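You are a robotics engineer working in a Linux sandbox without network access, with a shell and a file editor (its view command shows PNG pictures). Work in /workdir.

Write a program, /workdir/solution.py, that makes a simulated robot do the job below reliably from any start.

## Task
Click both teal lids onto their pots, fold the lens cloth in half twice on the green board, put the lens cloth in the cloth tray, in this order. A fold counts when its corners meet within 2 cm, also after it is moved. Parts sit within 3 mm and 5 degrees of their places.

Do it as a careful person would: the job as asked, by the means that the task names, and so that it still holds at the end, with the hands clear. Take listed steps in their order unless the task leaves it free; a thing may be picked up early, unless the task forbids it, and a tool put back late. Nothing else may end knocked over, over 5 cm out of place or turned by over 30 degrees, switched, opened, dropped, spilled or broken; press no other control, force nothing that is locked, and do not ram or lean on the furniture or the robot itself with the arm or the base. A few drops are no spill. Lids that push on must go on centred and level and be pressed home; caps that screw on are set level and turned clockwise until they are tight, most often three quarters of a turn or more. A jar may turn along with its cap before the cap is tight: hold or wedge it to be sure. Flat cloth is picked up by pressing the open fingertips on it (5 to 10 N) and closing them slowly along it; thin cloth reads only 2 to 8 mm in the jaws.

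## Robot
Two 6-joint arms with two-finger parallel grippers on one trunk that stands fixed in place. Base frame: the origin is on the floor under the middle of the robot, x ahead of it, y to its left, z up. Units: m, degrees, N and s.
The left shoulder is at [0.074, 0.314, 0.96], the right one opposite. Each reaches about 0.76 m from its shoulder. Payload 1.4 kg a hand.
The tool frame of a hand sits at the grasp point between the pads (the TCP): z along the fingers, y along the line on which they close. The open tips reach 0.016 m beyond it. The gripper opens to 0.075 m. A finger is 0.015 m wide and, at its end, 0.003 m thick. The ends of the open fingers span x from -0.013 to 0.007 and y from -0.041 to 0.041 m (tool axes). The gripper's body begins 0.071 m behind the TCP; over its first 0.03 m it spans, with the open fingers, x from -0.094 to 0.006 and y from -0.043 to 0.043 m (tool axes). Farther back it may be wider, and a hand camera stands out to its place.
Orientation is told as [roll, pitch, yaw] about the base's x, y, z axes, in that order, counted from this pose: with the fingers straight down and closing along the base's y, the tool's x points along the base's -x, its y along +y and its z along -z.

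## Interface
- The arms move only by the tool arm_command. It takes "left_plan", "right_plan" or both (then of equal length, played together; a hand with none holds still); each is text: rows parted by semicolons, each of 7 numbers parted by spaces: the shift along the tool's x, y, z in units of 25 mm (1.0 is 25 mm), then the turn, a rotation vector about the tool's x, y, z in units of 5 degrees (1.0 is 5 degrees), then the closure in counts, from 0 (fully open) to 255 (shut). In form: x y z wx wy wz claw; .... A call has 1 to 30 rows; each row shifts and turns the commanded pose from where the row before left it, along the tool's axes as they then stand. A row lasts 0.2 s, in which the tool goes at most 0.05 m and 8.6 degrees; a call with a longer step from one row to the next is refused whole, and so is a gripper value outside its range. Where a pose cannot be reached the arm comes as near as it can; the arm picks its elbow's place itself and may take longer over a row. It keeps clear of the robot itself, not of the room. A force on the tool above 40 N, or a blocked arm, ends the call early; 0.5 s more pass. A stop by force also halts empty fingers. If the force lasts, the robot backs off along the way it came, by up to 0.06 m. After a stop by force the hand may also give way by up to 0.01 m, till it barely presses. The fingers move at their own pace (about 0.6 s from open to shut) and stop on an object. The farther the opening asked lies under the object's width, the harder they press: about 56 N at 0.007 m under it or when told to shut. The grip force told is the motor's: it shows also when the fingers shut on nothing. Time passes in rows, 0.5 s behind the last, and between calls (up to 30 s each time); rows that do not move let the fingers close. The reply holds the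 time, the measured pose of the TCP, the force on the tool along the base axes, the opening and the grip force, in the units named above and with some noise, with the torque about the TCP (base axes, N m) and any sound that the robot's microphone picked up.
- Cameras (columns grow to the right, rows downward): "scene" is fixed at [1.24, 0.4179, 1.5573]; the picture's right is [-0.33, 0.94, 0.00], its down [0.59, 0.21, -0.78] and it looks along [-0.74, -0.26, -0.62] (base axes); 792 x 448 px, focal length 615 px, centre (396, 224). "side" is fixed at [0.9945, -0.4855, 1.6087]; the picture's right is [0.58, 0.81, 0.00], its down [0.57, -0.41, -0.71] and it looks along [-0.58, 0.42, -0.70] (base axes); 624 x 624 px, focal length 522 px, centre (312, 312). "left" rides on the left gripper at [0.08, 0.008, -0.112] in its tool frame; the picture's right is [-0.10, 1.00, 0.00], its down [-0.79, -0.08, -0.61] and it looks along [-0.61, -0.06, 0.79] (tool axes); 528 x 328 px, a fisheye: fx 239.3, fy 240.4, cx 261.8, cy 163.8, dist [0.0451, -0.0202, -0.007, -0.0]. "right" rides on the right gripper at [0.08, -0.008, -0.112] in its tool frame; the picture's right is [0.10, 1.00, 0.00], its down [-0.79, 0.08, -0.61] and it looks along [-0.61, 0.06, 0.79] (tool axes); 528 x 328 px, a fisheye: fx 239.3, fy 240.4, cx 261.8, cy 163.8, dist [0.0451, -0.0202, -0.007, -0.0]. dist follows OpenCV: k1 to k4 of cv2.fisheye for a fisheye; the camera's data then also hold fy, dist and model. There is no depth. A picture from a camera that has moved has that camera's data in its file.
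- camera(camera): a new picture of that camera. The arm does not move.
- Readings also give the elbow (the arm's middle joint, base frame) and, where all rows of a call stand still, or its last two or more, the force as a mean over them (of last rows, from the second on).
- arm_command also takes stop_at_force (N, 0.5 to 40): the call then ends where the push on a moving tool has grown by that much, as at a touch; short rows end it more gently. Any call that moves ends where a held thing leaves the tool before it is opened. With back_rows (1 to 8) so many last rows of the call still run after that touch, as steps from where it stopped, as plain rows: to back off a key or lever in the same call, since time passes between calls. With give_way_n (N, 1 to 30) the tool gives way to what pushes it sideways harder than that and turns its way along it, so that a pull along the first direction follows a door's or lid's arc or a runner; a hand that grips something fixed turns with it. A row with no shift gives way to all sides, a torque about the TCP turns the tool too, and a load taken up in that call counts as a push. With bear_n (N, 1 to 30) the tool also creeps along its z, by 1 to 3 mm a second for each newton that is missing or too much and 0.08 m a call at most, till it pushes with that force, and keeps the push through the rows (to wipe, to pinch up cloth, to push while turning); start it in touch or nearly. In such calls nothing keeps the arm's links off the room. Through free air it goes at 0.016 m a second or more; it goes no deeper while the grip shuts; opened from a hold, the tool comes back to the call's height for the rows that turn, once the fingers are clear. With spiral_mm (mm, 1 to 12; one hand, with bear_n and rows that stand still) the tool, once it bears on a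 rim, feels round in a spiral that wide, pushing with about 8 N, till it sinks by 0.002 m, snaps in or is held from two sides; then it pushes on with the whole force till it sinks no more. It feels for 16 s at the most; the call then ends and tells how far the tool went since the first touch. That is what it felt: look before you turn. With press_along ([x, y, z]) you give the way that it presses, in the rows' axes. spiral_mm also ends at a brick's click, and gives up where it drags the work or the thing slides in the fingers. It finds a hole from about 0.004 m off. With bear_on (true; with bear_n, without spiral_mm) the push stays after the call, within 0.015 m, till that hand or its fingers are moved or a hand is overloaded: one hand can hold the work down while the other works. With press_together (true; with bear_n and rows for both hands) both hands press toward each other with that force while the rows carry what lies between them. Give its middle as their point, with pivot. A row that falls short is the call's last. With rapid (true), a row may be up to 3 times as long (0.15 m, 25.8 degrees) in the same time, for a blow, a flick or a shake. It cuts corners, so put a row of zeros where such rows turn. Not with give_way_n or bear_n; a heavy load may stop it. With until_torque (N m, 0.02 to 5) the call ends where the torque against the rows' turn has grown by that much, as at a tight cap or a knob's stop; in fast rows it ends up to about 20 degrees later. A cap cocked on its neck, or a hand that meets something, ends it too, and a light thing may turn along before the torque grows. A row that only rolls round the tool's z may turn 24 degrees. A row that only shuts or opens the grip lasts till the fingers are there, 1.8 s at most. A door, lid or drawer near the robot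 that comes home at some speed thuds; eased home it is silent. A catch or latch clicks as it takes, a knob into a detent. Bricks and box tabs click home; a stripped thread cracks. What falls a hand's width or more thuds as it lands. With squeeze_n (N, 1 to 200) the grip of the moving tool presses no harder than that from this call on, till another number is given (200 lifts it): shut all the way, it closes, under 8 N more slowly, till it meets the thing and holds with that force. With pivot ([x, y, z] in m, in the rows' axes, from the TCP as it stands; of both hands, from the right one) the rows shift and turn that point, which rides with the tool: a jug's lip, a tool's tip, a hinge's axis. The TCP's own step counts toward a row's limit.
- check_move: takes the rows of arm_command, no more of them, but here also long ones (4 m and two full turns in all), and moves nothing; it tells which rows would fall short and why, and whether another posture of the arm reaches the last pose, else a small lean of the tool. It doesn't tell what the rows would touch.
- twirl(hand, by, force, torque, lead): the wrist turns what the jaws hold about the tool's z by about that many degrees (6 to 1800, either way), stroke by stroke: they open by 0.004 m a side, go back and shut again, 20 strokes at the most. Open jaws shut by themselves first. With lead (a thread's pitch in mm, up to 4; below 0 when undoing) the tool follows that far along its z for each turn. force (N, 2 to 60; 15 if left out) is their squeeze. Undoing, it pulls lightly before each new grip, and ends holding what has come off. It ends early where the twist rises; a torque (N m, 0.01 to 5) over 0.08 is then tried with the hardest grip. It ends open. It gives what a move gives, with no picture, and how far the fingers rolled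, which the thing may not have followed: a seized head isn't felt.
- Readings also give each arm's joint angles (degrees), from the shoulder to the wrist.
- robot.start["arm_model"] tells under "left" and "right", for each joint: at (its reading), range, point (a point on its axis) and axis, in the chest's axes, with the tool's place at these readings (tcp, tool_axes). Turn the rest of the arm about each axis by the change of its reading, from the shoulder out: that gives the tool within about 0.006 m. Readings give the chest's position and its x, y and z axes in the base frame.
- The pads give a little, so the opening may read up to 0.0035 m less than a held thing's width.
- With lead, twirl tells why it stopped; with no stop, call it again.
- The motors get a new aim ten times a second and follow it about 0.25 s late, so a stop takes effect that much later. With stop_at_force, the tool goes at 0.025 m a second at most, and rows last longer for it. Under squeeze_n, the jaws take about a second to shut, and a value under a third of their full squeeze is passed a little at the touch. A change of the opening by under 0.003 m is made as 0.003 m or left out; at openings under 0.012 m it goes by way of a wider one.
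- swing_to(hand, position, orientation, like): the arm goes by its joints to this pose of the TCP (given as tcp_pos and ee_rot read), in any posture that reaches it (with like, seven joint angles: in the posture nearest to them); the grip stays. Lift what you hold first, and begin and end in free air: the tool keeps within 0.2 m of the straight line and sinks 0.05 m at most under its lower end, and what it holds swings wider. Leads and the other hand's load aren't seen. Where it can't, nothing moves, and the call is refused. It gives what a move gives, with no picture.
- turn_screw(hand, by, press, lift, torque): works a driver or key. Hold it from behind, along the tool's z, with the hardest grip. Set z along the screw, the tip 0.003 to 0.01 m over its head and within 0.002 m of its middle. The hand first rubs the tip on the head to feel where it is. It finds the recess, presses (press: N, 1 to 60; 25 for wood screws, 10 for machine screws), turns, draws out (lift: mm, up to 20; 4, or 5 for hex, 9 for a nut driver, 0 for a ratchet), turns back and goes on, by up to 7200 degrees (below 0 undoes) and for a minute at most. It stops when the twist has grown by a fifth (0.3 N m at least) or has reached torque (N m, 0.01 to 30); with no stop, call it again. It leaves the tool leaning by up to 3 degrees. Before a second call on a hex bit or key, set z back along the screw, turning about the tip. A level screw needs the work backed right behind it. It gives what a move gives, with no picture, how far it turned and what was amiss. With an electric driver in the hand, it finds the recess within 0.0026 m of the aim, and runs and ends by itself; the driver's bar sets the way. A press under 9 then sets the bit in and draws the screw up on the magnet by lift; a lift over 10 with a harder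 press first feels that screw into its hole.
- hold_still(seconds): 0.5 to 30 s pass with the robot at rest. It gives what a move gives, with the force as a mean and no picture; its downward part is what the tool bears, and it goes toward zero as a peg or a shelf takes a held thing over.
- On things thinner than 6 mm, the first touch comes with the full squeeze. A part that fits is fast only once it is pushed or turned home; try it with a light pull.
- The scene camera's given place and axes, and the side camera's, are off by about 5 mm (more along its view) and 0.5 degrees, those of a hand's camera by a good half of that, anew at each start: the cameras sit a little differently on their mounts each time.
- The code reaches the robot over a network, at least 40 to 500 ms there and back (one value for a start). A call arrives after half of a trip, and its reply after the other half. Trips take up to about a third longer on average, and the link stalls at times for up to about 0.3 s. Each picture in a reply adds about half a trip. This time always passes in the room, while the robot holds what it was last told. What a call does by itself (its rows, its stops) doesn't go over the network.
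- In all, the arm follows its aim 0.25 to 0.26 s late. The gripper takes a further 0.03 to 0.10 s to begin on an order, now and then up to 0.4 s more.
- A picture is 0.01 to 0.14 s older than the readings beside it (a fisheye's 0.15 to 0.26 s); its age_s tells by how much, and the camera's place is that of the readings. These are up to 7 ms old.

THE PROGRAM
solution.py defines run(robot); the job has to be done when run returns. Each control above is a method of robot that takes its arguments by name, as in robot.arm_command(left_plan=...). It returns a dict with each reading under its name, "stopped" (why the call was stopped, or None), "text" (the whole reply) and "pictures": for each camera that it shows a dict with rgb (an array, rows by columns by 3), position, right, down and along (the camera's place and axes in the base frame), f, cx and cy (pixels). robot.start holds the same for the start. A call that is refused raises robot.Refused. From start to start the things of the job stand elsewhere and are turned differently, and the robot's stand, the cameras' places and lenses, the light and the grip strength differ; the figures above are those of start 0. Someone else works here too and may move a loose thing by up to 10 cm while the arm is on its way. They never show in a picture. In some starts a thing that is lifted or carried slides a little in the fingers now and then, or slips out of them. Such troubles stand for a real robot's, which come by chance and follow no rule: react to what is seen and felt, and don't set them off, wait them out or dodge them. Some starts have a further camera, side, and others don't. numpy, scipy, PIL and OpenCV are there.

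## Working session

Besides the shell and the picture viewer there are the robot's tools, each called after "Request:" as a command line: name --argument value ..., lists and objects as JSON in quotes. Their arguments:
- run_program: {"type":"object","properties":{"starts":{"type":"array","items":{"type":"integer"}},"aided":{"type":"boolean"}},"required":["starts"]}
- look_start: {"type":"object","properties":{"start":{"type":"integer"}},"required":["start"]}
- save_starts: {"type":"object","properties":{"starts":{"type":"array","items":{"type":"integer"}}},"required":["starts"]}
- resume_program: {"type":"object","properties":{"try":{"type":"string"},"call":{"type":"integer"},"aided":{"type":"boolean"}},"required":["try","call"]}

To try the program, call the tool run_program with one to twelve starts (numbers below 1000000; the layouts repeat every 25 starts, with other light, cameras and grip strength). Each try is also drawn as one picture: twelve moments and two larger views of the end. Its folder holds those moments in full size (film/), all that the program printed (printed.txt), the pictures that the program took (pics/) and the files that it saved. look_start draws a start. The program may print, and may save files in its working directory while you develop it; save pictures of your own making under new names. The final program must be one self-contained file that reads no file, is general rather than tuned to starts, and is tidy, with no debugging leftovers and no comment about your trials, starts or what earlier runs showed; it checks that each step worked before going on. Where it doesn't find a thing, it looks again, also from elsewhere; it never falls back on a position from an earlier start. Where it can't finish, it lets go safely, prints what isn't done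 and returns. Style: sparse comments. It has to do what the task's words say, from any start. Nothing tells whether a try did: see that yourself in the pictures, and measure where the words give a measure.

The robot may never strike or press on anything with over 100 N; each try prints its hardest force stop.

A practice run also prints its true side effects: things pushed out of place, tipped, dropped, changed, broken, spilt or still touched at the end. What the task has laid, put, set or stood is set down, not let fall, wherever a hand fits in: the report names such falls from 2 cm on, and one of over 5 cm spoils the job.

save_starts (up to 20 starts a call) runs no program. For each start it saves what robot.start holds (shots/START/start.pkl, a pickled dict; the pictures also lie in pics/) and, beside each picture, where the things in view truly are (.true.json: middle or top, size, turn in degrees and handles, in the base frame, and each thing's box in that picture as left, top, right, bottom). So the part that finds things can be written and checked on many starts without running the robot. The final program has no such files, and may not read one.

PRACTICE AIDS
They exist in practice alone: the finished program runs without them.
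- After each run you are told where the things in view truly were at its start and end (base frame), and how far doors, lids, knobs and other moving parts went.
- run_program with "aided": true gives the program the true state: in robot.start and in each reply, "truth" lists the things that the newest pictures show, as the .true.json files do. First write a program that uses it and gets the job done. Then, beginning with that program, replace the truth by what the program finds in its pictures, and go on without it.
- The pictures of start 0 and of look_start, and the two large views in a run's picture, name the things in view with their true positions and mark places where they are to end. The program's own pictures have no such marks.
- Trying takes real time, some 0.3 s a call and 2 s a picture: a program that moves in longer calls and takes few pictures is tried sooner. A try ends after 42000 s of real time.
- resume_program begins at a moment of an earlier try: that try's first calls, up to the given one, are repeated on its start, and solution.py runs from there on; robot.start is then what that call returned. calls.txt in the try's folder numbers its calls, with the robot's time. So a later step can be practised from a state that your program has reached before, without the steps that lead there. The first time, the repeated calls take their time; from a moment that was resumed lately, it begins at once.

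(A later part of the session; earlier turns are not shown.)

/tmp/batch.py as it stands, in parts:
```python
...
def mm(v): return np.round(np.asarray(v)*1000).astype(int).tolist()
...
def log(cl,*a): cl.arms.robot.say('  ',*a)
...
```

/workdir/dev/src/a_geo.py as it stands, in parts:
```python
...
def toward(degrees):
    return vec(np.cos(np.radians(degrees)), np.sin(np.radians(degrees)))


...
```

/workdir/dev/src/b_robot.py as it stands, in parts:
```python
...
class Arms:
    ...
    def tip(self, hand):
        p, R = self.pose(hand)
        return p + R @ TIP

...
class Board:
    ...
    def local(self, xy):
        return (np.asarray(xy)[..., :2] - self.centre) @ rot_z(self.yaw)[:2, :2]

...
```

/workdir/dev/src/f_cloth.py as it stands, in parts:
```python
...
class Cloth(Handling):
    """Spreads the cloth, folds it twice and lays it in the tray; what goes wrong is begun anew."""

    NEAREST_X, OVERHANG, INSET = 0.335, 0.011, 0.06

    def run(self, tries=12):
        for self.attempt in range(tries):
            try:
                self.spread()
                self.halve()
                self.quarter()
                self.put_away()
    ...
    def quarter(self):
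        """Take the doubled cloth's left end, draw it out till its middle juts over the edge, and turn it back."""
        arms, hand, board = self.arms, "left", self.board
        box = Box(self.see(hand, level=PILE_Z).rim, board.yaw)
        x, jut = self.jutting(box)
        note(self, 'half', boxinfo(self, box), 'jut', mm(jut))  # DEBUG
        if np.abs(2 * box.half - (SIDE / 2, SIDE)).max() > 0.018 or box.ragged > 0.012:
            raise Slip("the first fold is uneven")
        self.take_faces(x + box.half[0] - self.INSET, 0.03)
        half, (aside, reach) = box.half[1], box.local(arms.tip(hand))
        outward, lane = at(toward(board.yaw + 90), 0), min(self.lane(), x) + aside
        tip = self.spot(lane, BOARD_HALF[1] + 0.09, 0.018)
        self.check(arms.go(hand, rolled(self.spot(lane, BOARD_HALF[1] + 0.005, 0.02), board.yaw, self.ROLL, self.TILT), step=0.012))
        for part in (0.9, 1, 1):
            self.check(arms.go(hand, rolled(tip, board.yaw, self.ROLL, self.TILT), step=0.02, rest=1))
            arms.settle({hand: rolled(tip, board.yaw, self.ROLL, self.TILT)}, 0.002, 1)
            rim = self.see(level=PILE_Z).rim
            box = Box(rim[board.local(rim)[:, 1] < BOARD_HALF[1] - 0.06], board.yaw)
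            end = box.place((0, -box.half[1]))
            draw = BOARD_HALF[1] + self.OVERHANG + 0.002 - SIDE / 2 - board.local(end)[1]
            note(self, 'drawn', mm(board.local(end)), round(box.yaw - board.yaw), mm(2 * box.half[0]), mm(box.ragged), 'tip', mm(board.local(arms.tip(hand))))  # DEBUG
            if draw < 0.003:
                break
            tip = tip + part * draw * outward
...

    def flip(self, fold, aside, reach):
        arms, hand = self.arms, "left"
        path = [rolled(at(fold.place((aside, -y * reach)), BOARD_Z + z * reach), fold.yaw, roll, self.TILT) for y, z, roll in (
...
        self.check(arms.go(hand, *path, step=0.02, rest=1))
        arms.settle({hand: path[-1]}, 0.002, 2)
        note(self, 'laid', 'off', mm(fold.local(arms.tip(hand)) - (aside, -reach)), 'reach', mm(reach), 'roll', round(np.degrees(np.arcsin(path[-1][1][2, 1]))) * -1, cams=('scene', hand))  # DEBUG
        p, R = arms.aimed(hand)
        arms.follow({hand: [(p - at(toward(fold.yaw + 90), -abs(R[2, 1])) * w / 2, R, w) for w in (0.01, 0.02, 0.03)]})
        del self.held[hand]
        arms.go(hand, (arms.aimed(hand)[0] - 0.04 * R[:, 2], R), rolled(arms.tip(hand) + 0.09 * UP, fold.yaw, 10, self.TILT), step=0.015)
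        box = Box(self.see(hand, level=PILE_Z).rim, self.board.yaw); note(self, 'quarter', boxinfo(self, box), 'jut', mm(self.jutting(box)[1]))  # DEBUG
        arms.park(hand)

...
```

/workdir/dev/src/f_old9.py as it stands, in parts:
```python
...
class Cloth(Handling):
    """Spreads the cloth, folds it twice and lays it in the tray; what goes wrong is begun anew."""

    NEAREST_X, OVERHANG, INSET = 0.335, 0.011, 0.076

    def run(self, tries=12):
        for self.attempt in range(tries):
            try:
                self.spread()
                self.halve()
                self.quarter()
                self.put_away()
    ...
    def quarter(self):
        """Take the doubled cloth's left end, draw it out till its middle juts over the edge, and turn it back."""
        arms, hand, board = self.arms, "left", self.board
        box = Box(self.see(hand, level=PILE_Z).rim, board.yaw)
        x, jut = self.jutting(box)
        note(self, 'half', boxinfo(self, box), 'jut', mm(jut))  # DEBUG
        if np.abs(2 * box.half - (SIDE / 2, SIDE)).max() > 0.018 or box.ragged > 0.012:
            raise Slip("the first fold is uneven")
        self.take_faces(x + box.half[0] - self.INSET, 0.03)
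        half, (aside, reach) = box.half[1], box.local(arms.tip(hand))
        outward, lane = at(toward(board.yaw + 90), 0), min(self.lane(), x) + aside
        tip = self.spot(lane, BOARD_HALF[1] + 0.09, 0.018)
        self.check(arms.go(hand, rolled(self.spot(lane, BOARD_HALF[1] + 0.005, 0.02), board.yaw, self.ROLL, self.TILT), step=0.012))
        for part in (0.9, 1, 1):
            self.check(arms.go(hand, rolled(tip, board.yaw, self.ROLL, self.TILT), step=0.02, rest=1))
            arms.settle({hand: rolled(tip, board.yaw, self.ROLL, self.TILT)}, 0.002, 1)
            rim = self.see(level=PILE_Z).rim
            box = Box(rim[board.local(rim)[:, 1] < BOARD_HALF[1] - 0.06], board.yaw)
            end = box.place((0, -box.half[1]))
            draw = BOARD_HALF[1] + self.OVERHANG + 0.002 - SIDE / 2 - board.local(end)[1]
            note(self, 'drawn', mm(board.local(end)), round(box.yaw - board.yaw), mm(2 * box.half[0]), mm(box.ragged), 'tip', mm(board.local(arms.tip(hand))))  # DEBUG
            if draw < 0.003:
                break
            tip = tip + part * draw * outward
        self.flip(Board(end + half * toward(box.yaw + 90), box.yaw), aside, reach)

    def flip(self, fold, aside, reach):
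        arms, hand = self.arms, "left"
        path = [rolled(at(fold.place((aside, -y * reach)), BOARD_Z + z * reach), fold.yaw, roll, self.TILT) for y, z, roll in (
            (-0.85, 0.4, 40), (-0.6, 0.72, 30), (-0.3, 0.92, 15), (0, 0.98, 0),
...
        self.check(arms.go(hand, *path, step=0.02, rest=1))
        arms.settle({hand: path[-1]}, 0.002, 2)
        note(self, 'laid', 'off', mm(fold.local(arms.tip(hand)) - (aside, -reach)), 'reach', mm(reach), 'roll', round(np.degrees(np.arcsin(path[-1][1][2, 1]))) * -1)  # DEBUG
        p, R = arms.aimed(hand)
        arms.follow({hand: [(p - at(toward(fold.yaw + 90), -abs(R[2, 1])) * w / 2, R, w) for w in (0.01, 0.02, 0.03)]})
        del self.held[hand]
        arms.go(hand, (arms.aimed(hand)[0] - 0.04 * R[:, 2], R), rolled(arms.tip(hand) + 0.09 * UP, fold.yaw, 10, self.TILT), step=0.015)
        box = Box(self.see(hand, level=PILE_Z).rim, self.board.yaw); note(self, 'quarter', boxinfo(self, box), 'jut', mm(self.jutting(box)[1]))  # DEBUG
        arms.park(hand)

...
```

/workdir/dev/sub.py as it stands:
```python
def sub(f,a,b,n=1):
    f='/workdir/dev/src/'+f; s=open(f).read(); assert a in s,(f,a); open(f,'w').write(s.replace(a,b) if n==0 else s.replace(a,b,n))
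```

View /workdir/dev/s1.png

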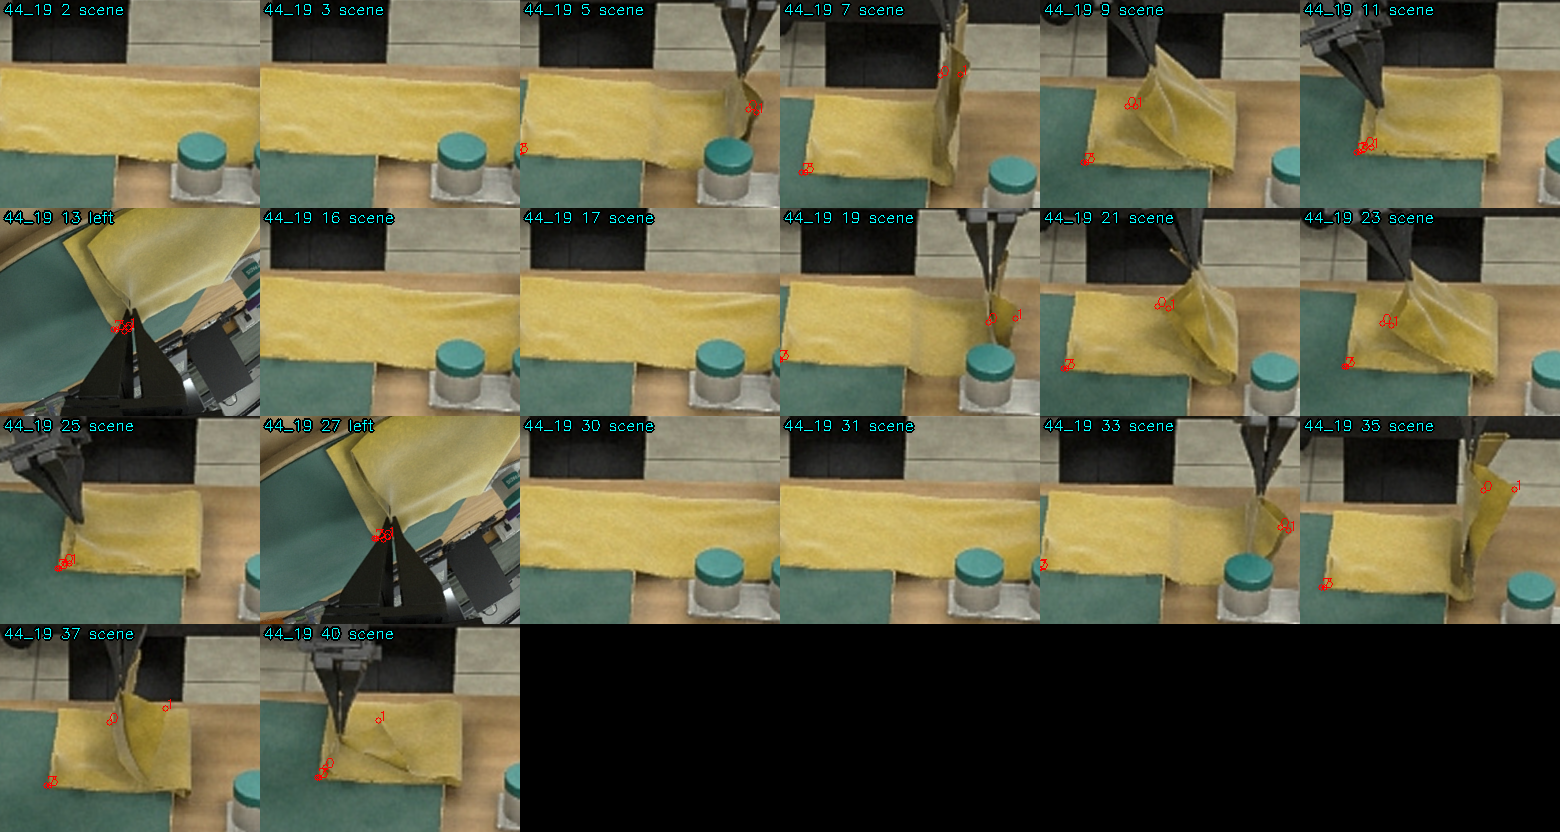

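```bash
cd /workdir/dev; python3 - <<'E'
from sub import sub
F='f_cloth.py'
sub(F,'''            (-0.85, 0.4, 40), (-0.6, 0.72, 30), (-0.3, 0.92, 15), (0, 0.98, 0),
            (0.35, 0.9, -10), (0.6, 0.62, -15), (0.84, 0.34, -20), (0.99, 0.16, -25))]''','''            (-0.84, 0.27, 20), (-0.55, 0.45, -3), (-0.22, 0.7, -12), (0.08, 0.85, -15),
            (0.38, 0.8, -20), (0.63, 0.6, -22), (0.85, 0.35, -25), (1, 0.15, -25))]''')
sub(F,"0.335, 0.011, 0.076","0.335, 0.011, 0.06")
sub(F,"        self.flip(Board(end + half * toward(box.yaw + 90), box.yaw), aside, reach)\n",'''        fold = Board(end + half * toward(box.yaw + 90), box.yaw)
        log(self, 'reaches', mm((aside, reach)), mm(fold.local(arms.tip(hand))), 'half', mm(half))  # DEBUG
        self.flip(fold, aside, fold.local(arms.tip(hand))[1] - 0.005)
''')
sub(F,"* -1)  # DEBUG","* -1, cams=('scene', hand))  # DEBUG")
E
./x 'ld=Lids(arms,board); ld.run(); cl.pots=ld.pressed; arms.robot.say("lids",arms.robot.lids()); LIMIT=arms.robot.t+250; guarded(cl.run)'
```

```text
built
```

Request:
run_program --starts '[0,2,3,7,10,12,15,16,17,20,21,23]' --aided true

```text
start 0: the program ran to its end; ended at 607 s after 403 calls; force stops 0; side effects: none; picture: runs/145_start0/film.png
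truly, at the start (base frame, m): lens pad holder middle [0.554, 0.279, 0.774], turned -89.0 degrees; teal lid middle [0.434, 0.369, 0.756], turned -79.0 degrees; teal lid middle [0.454, 0.281, 0.756], turned -73.0 degrees; lens cloth middle [0.469, -0.308, 0.77], its own corners [[0.567, -0.278, 0.751], [0.519, -0.367, 0.751], [0.489, -0.356, 0.781], [0.36, -0.224, 0.751]], 30% lying open; green board top [0.494, -0.007, 0.762], turned -92.0 degrees; cloth tray top [0.45, 0.581, 0.754], turned -89.0 degrees; green board middle [0.494, -0.007, 0.756], turned -92.0 degrees; cloth tray middle [0.45, 0.581, 0.76], turned -89.0 degrees
truly, at the end (base frame, m): lens pad holder middle [0.551, 0.279, 0.774], turned -88.0 degrees; teal lid middle [0.552, 0.239, 0.797], turned -96.0 degrees; teal lid middle [0.55, 0.319, 0.797], turned -69.0 degrees; lens cloth middle [0.453, 0.594, 0.757], its own corners [[0.526, 0.519, 0.767], [0.528, 0.529, 0.764], [0.531, 0.523, 0.755], [0.533, 0.523, 0.758]], 26% lying open; green board top [0.494, -0.007, 0.762], turned -92.0 degrees; cloth tray top [0.45, 0.581, 0.754], turned -89.0 degrees; antistatic bag middle [0.38, -0.56, 0.761], turned -100.0 degrees; cloth tray middle [0.45, 0.581, 0.76], turned -89.0 degrees; grey instrument box middle [0.215, -0.725, 0.845], turned -86.0 degrees; antistatic bag middle [0.55, -0.535, 0.77], turned -78.0 degrees; stubby power driver middle [0.493, -0.675, 0.772], turned -28.0 degrees; relay middle [0.649, -0.296, 0.765], turned -82.0 degrees; capacitor middle [0.664, -0.379, 0.77], turned -82.0 degrees; terminal block middle [0.657, -0.338, 0.76], turned -82.0 degrees

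start 2: the program ran to its end; ended at 407 s after 261 calls; force stops 0; side effects: none; picture: runs/145_start2/film.png
truly, at the start (base frame, m): lens pad holder middle [0.572, 0.31, 0.774], turned 7.0 degrees; teal lid middle [0.448, 0.355, 0.756], turned -97.0 degrees; teal lid middle [0.429, 0.282, 0.756], turned -96.0 degrees; lens cloth middle [0.476, -0.309, 0.769], its own corners [[0.568, -0.243, 0.757], [0.55, -0.348, 0.751], [0.53, -0.355, 0.769], [0.346, -0.274, 0.753]], 29% lying open; green board top [0.541, 0.052, 0.762], turned -89.0 degrees; cloth tray top [0.47, 0.565, 0.754], turned -73.0 degrees; cloth tray middle [0.47, 0.565, 0.76], turned -73.0 degrees; green board middle [0.541, 0.052, 0.756], turned -89.0 degrees
truly, at the end (base frame, m): lens pad holder middle [0.572, 0.31, 0.774], turned 7.0 degrees; teal lid middle [0.612, 0.315, 0.797], turned -119.0 degrees; teal lid middle [0.532, 0.305, 0.797], turned -77.0 degrees; lens cloth middle [0.465, 0.576, 0.758], its own corners [[0.543, 0.514, 0.761], [0.548, 0.521, 0.758], [0.554, 0.526, 0.755], [0.559, 0.526, 0.755]], 26% lying open; green board top [0.54, 0.051, 0.762], turned -88.0 degrees; cloth tray top [0.47, 0.565, 0.754], turned -73.0 degrees; antistatic bag middle [0.38, -0.56, 0.761], turned -100.0 degrees; cloth tray middle [0.47, 0.565, 0.76], turned -73.0 degrees; grey instrument box middle [0.215, -0.725, 0.845], turned -86.0 degrees; antistatic bag middle [0.55, -0.535, 0.77], turned -78.0 degrees; stubby power driver middle [0.493, -0.675, 0.772], turned -28.0 degrees; capacitor middle [0.664, -0.379, 0.77], turned -82.0 degrees; relay middle [0.649, -0.296, 0.765], turned -82.0 degrees

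start 3: the program ran to its end; ended at 245 s after 174 calls; force stops 0; side effects: none; picture: runs/145_start3/film.png
truly, at the start (base frame, m): lens pad holder middle [0.497, 0.203, 0.774], turned -100.0 degrees; teal lid middle [0.386, 0.254, 0.756], turned -82.0 degrees; teal lid middle [0.368, 0.176, 0.756], turned -77.0 degrees; lens cloth middle [0.407, -0.404, 0.773], its own corners [[0.504, -0.349, 0.755], [0.487, -0.452, 0.751], [0.443, -0.432, 0.76], [0.308, -0.344, 0.751]], 25% lying open; green board top [0.461, -0.084, 0.762], turned -91.0 degrees; cloth tray top [0.391, 0.478, 0.754], turned -93.0 degrees; cloth tray middle [0.391, 0.478, 0.76], turned -93.0 degrees; green board middle [0.461, -0.084, 0.756], turned -91.0 degrees; memory chip middle [0.604, 0.594, 0.757], turned -90.0 degrees; microchip middle [0.604, 0.646, 0.757], turned -90.0 degrees
truly, at the end (base frame, m): lens pad holder middle [0.495, 0.204, 0.774], turned -99.0 degrees; teal lid middle [0.502, 0.244, 0.797], turned -83.0 degrees; teal lid middle [0.489, 0.165, 0.797], turned -57.0 degrees; lens cloth middle [0.409, -0.08, 0.764], its own corners [[0.561, 0.075, 0.763], [0.327, 0.066, 0.764], [0.301, -0.24, 0.778], [0.559, -0.239, 0.763]], 85% lying open; green board top [0.461, -0.084, 0.762], turned -91.0 degrees; cloth tray top [0.391, 0.478, 0.754], turned -93.0 degrees; green board middle [0.461, -0.084, 0.756], turned -91.0 degrees; relay middle [0.599, -0.396, 0.765], turned -82.0 degrees; terminal block middle [0.607, -0.438, 0.76], turned -82.0 degrees; relay middle [0.635, -0.391, 0.765], turned -82.0 degrees; cordless keyboard middle [0.795, -0.075, 0.764], turned -92.0 degrees; open parts tray middle [0.625, -0.435, 0.767], turned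 -82.0 degrees; terminal block middle [0.639, -0.433, 0.76], turned -82.0 degrees; capacitor middle [0.614, -0.479, 0.77], turned -82.0 degrees; bottle cap middle [0.748, -0.312, 0.971], turned -125.0 degrees; water bottle middle [0.748, -0.312, 0.864], turned -125.0 degrees

start 7: the program ran to its end; ended at 377 s after 237 calls; force stops 0; side effects: none; picture: runs/145_start7/film.png
truly, at the start (base frame, m): lens pad holder middle [0.591, 0.16, 0.774], turned -89.0 degrees; teal lid middle [0.484, 0.226, 0.756], turned -87.0 degrees; teal lid middle [0.505, 0.114, 0.756], turned -105.0 degrees; lens cloth middle [0.495, -0.408, 0.77], its own corners [[0.592, -0.36, 0.753], [0.571, -0.466, 0.751], [0.52, -0.526, 0.751], [0.403, -0.349, 0.751]], 31% lying open; green board top [0.566, -0.145, 0.762], turned -93.0 degrees; cloth tray top [0.532, 0.411, 0.754], turned -98.0 degrees; green board middle [0.566, -0.145, 0.756], turned -93.0 degrees; cloth tray middle [0.532, 0.411, 0.76], turned -98.0 degrees
truly, at the end (base frame, m): lens pad holder middle [0.591, 0.16, 0.774], turned -89.0 degrees; teal lid middle [0.59, 0.2, 0.797], turned -88.0 degrees; teal lid middle [0.591, 0.12, 0.797], turned -101.0 degrees; lens cloth middle [0.489, -0.239, 0.771], its own corners [[0.527, -0.149, 0.78], [0.516, -0.113, 0.775], [0.487, -0.228, 0.772], [0.504, -0.393, 0.753]], 38% lying open; green board top [0.566, -0.145, 0.762], turned -93.0 degrees; cloth tray top [0.532, 0.411, 0.754], turned -98.0 degrees; cloth tray middle [0.532, 0.411, 0.76], turned -98.0 degrees; antistatic bag middle [0.43, -0.71, 0.761], turned -100.0 degrees

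start 10: the program ran to its end; ended at 342 s after 209 calls; force stops 0; side effects: none; picture: runs/145_start10/film.png
truly, at the start (base frame, m): lens pad holder middle [0.533, 0.321, 0.774], turned -93.0 degrees; teal lid middle [0.433, 0.363, 0.756], turned -96.0 degrees; teal lid middle [0.431, 0.28, 0.756], turned -88.0 degrees; lens cloth middle [0.483, -0.276, 0.771], its own corners [[0.595, -0.248, 0.755], [0.543, -0.323, 0.751], [0.503, -0.309, 0.784], [0.399, -0.207, 0.751]], 24% lying open; green board top [0.5, 0.039, 0.762], turned -93.0 degrees; cloth tray top [0.473, 0.544, 0.754], turned -93.0 degrees; green board middle [0.5, 0.039, 0.756], turned -93.0 degrees; cloth tray middle [0.473, 0.544, 0.76], turned -93.0 degrees
truly, at the end (base frame, m): lens pad holder middle [0.532, 0.321, 0.774], turned -93.0 degrees; teal lid middle [0.53, 0.281, 0.797], turned -107.0 degrees; teal lid middle [0.534, 0.361, 0.797], turned -64.0 degrees; lens cloth middle [0.469, -0.204, 0.769], its own corners [[0.398, -0.285, 0.751], [0.489, -0.078, 0.772], [0.415, -0.323, 0.765], [0.47, -0.096, 0.787]], 22% lying open; green board top [0.5, 0.039, 0.762], turned -93.0 degrees; cloth tray top [0.473, 0.544, 0.754], turned -93.0 degrees; antistatic bag middle [0.38, -0.56, 0.761], turned -100.0 degrees; cloth tray middle [0.473, 0.544, 0.76], turned -93.0 degrees; grey instrument box middle [0.215, -0.725, 0.845], turned -86.0 degrees; antistatic bag middle [0.55, -0.535, 0.77], turned -78.0 degrees; stubby power driver middle [0.493, -0.675, 0.772], turned -28.0 degrees; relay middle [0.649, -0.296, 0.765], turned -82.0 degrees; capacitor middle [0.664, -0.379, 0.77], turned -82.0 degrees; terminal block middle [0.657, -0.338, 0.76],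 turned -82.0 degrees

start 12: the program ran to its end; ended at 728 s after 460 calls; force stops 0; side effects: none; picture: runs/145_start12/film.png
truly, at the start (base frame, m): lens pad holder middle [0.552, 0.231, 0.774], turned -78.0 degrees; teal lid middle [0.455, 0.271, 0.756], turned -86.0 degrees; teal lid middle [0.425, 0.176, 0.756], turned -93.0 degrees; lens cloth middle [0.48, -0.369, 0.771], its own corners [[0.58, -0.324, 0.772], [0.554, -0.421, 0.751], [0.51, -0.39, 0.765], [0.357, -0.313, 0.753]], 27% lying open; green board top [0.511, -0.067, 0.762], turned -97.0 degrees; cloth tray top [0.45, 0.444, 0.754], turned -92.0 degrees; cloth tray middle [0.45, 0.444, 0.76], turned -92.0 degrees; green board middle [0.511, -0.067, 0.756], turned -97.0 degrees
truly, at the end (base frame, m): lens pad holder middle [0.552, 0.231, 0.774], turned -78.0 degrees; teal lid middle [0.543, 0.271, 0.797], turned -84.0 degrees; teal lid middle [0.56, 0.192, 0.797], turned -71.0 degrees; lens cloth middle [0.36, -0.077, 0.764], its own corners [[0.41, -0.037, 0.766], [0.355, 0.115, 0.775], [0.509, -0.094, 0.765], [0.336, -0.289, 0.751]], 56% lying open; green board top [0.511, -0.067, 0.762], turned -97.0 degrees; cloth tray top [0.45, 0.444, 0.754], turned -92.0 degrees; cloth tray middle [0.45, 0.444, 0.76], turned -92.0 degrees; antistatic bag middle [0.38, -0.66, 0.761], turned -100.0 degrees; antistatic bag middle [0.55, -0.635, 0.77], turned -78.0 degrees; relay middle [0.649, -0.396, 0.765], turned -82.0 degrees

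start 15: the program ran to its end; ended at 409 s after 266 calls; force stops 0; side effects: none; picture: runs/145_start15/film.png
truly, at the start (base frame, m): lens pad holder middle [0.625, 0.175, 0.774], turned -124.0 degrees; teal lid middle [0.493, 0.21, 0.756], turned -78.0 degrees; teal lid middle [0.496, 0.124, 0.756], turned -116.0 degrees; lens cloth middle [0.484, -0.417, 0.768], its own corners [[0.585, -0.372, 0.754], [0.545, -0.48, 0.751], [0.49, -0.46, 0.78], [0.359, -0.347, 0.751]], 31% lying open; green board top [0.561, -0.125, 0.762], turned -90.0 degrees; cloth tray top [0.52, 0.414, 0.754], turned -92.0 degrees; cloth tray middle [0.52, 0.414, 0.76], turned -92.0 degrees; green board middle [0.561, -0.125, 0.756], turned -90.0 degrees
truly, at the end (base frame, m): lens pad holder middle [0.624, 0.175, 0.774], turned -123.0 degrees; teal lid middle [0.646, 0.209, 0.797], turned -78.0 degrees; teal lid middle [0.602, 0.142, 0.797], turned -111.0 degrees; lens cloth middle [0.541, -0.007, 0.779], its own corners [[0.601, -0.134, 0.774], [0.602, 0.087, 0.751], [0.573, -0.09, 0.763], [0.559, -0.002, 0.763]], 20% lying open; green board top [0.561, -0.125, 0.762], turned -90.0 degrees; cloth tray top [0.52, 0.414, 0.754], turned -92.0 degrees; cloth tray middle [0.52, 0.414, 0.76], turned -92.0 degrees; antistatic bag middle [0.43, -0.71, 0.761], turned -100.0 degrees

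start 16: the program ran to its end; ended at 395 s after 278 calls; force stops 0; side effects: none; picture: runs/145_start16/film.png
truly, at the start (base frame, m): lens pad holder middle [0.506, 0.173, 0.774], turned 57.0 degrees; teal lid middle [0.371, 0.213, 0.756], turned -93.0 degrees; teal lid middle [0.397, 0.137, 0.756], turned -98.0 degrees; lens cloth middle [0.422, -0.41, 0.771], its own corners [[0.513, -0.365, 0.751], [0.475, -0.455, 0.752], [0.446, -0.436, 0.781], [0.31, -0.323, 0.751]], 28% lying open; green board top [0.469, -0.115, 0.762], turned -89.0 degrees; cloth tray top [0.413, 0.415, 0.754], turned -79.0 degrees; green board middle [0.469, -0.115, 0.756], turned -89.0 degrees; cloth tray middle [0.413, 0.415, 0.76], turned -79.0 degrees; memory chip middle [0.604, 0.544, 0.757], turned -90.0 degrees
truly, at the end (base frame, m): lens pad holder middle [0.505, 0.174, 0.774], turned 57.0 degrees; teal lid middle [0.483, 0.14, 0.797], turned -99.0 degrees; teal lid middle [0.526, 0.207, 0.797], turned -84.0 degrees; lens cloth middle [0.414, 0.425, 0.756], its own corners [[0.495, 0.357, 0.764], [0.494, 0.364, 0.762], [0.492, 0.359, 0.755], [0.497, 0.359, 0.759]], 26% lying open; green board top [0.469, -0.115, 0.762], turned -89.0 degrees; cloth tray top [0.413, 0.415, 0.754], turned -79.0 degrees; cloth tray middle [0.413, 0.415, 0.76], turned -79.0 degrees; antistatic bag middle [0.33, -0.71, 0.761], turned -100.0 degrees; relay middle [0.599, -0.446, 0.765], turned -82.0 degrees; terminal block middle [0.607, -0.488, 0.76], turned -82.0 degrees; green board middle [0.469, -0.115, 0.756], turned -89.0 degrees; antistatic bag middle [0.5, -0.685, 0.77], turned -78.0 degrees; capacitor middle [0.614, -0.529, 0.77], turned -82.0 degrees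; open parts tray middle [0.625, -0.485, 0.767], turned -82.0 degrees; relay middle [0.635, -0.441, 0.765], turned -82.0 degrees; memory chip middle [0.604, 0.544, 0.757], turned -90.0 degrees

start 17: the program ran to its end; ended at 448 s after 272 calls; force stops 0; side effects: none; picture: runs/145_start17/film.png
truly, at the start (base frame, m): lens pad holder middle [0.617, 0.142, 0.774], turned 6.0 degrees; teal lid middle [0.499, 0.18, 0.756], turned -89.0 degrees; teal lid middle [0.469, 0.089, 0.756], turned -84.0 degrees; lens cloth middle [0.556, -0.477, 0.769], its own corners [[0.655, -0.427, 0.755], [0.643, -0.528, 0.751], [0.567, -0.592, 0.78], [0.479, -0.406, 0.751]], 30% lying open; green board top [0.567, -0.198, 0.762], turned -96.0 degrees; cloth tray top [0.539, 0.358, 0.754], turned -86.0 degrees; cloth tray middle [0.539, 0.358, 0.76], turned -86.0 degrees; green board middle [0.567, -0.198, 0.756], turned -96.0 degrees
truly, at the end (base frame, m): lens pad holder middle [0.615, 0.143, 0.774], turned 6.0 degrees; teal lid middle [0.575, 0.138, 0.797], turned -91.0 degrees; teal lid middle [0.655, 0.147, 0.797], turned -27.0 degrees; lens cloth middle [0.538, 0.376, 0.757], its own corners [[0.617, 0.304, 0.757], [0.62, 0.308, 0.758], [0.605, 0.304, 0.755], [0.609, 0.303, 0.756]], 26% lying open; green board top [0.567, -0.199, 0.762], turned -96.0 degrees; cloth tray top [0.539, 0.358, 0.754], turned -86.0 degrees; cloth tray middle [0.539, 0.358, 0.76], turned -86.0 degrees; green board middle [0.567, -0.199, 0.756], turned -96.0 degrees

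start 20: the program ran to its end; ended at 389 s after 279 calls; force stops 0; side effects: none; picture: runs/145_start20/film.png
truly, at the start (base frame, m): lens pad holder middle [0.555, 0.238, 0.774], turned -90.0 degrees; teal lid middle [0.425, 0.248, 0.756], turned -89.0 degrees; teal lid middle [0.451, 0.178, 0.756], turned -94.0 degrees; lens cloth middle [0.459, -0.35, 0.768], its own corners [[0.558, -0.321, 0.76], [0.531, -0.405, 0.751], [0.473, -0.389, 0.785], [0.388, -0.283, 0.751]], 27% lying open; green board top [0.52, -0.065, 0.762], turned -95.0 degrees; cloth tray top [0.465, 0.473, 0.754], turned -84.0 degrees; cloth tray middle [0.465, 0.473, 0.76], turned -84.0 degrees; green board middle [0.52, -0.065, 0.756], turned -95.0 degrees
truly, at the end (base frame, m): lens pad holder middle [0.553, 0.238, 0.774], turned -90.0 degrees; teal lid middle [0.553, 0.278, 0.797], turned -82.0 degrees; teal lid middle [0.553, 0.198, 0.797], turned -133.0 degrees; lens cloth middle [0.463, 0.501, 0.756], its own corners [[0.539, 0.427, 0.759], [0.541, 0.433, 0.76], [0.538, 0.428, 0.756], [0.54, 0.428, 0.757]], 26% lying open; green board top [0.52, -0.065, 0.762], turned -95.0 degrees; cloth tray top [0.465, 0.473, 0.754], turned -84.0 degrees; cloth tray middle [0.465, 0.473, 0.76], turned -84.0 degrees; antistatic bag middle [0.38, -0.66, 0.761], turned -100.0 degrees; antistatic bag middle [0.55, -0.635, 0.77], turned -78.0 degrees; relay middle [0.649, -0.396, 0.765], turned -82.0 degrees

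start 21: the program ran to its end; ended at 610 s after 375 calls; force stops 0; side effects: none; picture: runs/145_start21/film.png
truly, at the start (base frame, m): lens pad holder middle [0.592, 0.104, 0.774], turned -84.0 degrees; teal lid middle [0.48, 0.151, 0.756], turned -83.0 degrees; teal lid middle [0.494, 0.071, 0.756], turned -98.0 degrees; lens cloth middle [0.509, -0.508, 0.771], its own corners [[0.616, -0.493, 0.759], [0.571, -0.564, 0.751], [0.506, -0.561, 0.781], [0.426, -0.425, 0.751]], 29% lying open; green board top [0.546, -0.179, 0.762], turned -93.0 degrees; cloth tray top [0.546, 0.337, 0.754], turned -92.0 degrees; cloth tray middle [0.546, 0.337, 0.76], turned -92.0 degrees; green board middle [0.546, -0.179, 0.756], turned -93.0 degrees
truly, at the end (base frame, m): lens pad holder middle [0.592, 0.105, 0.774], turned -84.0 degrees; teal lid middle [0.588, 0.144, 0.797], turned -81.0 degrees; teal lid middle [0.596, 0.065, 0.797], turned -95.0 degrees; lens cloth middle [0.468, -0.236, 0.77], its own corners [[0.509, -0.424, 0.751], [0.503, -0.234, 0.773], [0.456, -0.039, 0.763], [0.499, -0.19, 0.8]], 30% lying open; green board top [0.546, -0.179, 0.762], turned -93.0 degrees; cloth tray top [0.546, 0.337, 0.754], turned -92.0 degrees; cloth tray middle [0.546, 0.337, 0.76], turned -92.0 degrees; green board middle [0.546, -0.179, 0.756], turned -93.0 degrees

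start 23: the program ran to its end; ended at 480 s after 347 calls; force stops 2, the hardest at 44 N; side effects: none; picture: runs/145_start23/film.png
truly, at the start (base frame, m): lens pad holder middle [0.493, 0.167, 0.774], turned -91.0 degrees; teal lid middle [0.407, 0.211, 0.756], turned -84.0 degrees; teal lid middle [0.38, 0.118, 0.756], turned -95.0 degrees; lens cloth middle [0.415, -0.444, 0.767], its own corners [[0.524, -0.422, 0.752], [0.455, -0.5, 0.752], [0.433, -0.473, 0.78], [0.354, -0.338, 0.751]], 28% lying open; green board top [0.446, -0.136, 0.762], turned -90.0 degrees; cloth tray top [0.4, 0.384, 0.754], turned -89.0 degrees; cloth tray middle [0.4, 0.384, 0.76], turned -89.0 degrees; green board middle [0.446, -0.136, 0.756], turned -90.0 degrees; memory chip middle [0.604, 0.544, 0.757], turned -90.0 degrees; microchip middle [0.604, 0.596, 0.757], turned -90.0 degrees; chip tray middle [0.62, 0.57, 0.753], turned -90.0 degrees; memory chip middle [0.636, 0.57, 0.757], turned -90.0 degrees
truly, at the end (base frame, m): lens pad holder middle [0.492, 0.168, 0.774], turned -91.0 degrees; teal lid middle [0.491, 0.128, 0.797], turned -112.0 degrees; teal lid middle [0.493, 0.208, 0.797], turned -78.0 degrees; lens cloth middle [0.412, 0.397, 0.758], its own corners [[0.493, 0.321, 0.761], [0.479, 0.336, 0.76], [0.491, 0.332, 0.755], [0.498, 0.331, 0.756]], 27% lying open; green board top [0.446, -0.136, 0.762], turned -90.0 degrees; cloth tray top [0.4, 0.384, 0.754], turned -89.0 degrees; cloth tray middle [0.4, 0.384, 0.76], turned -89.0 degrees; relay middle [0.599, -0.446, 0.765], turned -82.0 degrees; green board middle [0.446, -0.136, 0.756], turned -90.0 degrees; antistatic bag middle [0.33, -0.71, 0.761], turned -100.0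 degrees; terminal block middle [0.607, -0.488, 0.76], turned -82.0 degrees; capacitor middle [0.614, -0.529, 0.77], turned -82.0 degrees; relay middle [0.635, -0.441, 0.765], turned -82.0 degrees; memory chip middle [0.604, 0.544, 0.757], turned -90.0 degrees; open parts tray middle [0.625, -0.485, 0.767], turned -82.0 degrees; antistatic bag middle [0.5, -0.685, 0.77], turned -78.0 degrees
```

```bash
cd /workdir/dev; python3 st.py - 145
```

```text
   0 lids@71 pTp s389 F^pp s263 F^p s393 F^p s266 F^p s391 F^p s260 FFpp l l H3[321] Q16[361] Q16[369] TT14[402]| t t603
   2 lids@69 pTTp s347 F^p s226 FFpp l H11[183] Q23[220] Q23[228] TT21[260]| t t403
   3 lids@79 pTp s390 F^p s273 F CRASH t t0
   7 lids@67 pTTp s320 F^p s270 F^mp s392 F^mp s235 F X[228]no further corner is i| t t352
  10 lids@82 pTpp s394 F^ X[145]out of reach in row 1 | pTTT X[200]no corner came out| t t320
  12 lids@91 pTp s391 F^pp s263 FFpp X[198]out of reach in row 1 | pTp s275 F^mp s271 F^p s238 F^p s367 F^p s231 F^p s362 F^mmp X[456]did not spread flat| t t719
  15 lids@107 pTp s366 F^p s255 FFmpp l l H37[215] Q222[253] Q222[261] X[262]the second fold is une| t t400
  16 lids@86 pTp s390 F^p s264 FFpmp l H8[199] Q12[236] Q12[244] TT10[277]| t t391
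  17 lids@97 pTp s349 F^p s255 FFpp l H24[192] Q18[229] Q18[237] TT16[271]| t t443
  20 lids@80 pTp s374 F^pp s268 FFpp l H2[202] Q7[240] Q7[248] TT7[278]| t t385
  21 lids@124 pTp s351 F X[163]no further corner is i| ppTTTp s326 F^mmp s253 F^p s373 F^p s227 F X[366]no further corner is i| t t584
  23 lids@94 pTmp s389 F^pp s266 FFpp l H12[264] Q24[303] Q24[311] TT21[346]| t t477
```

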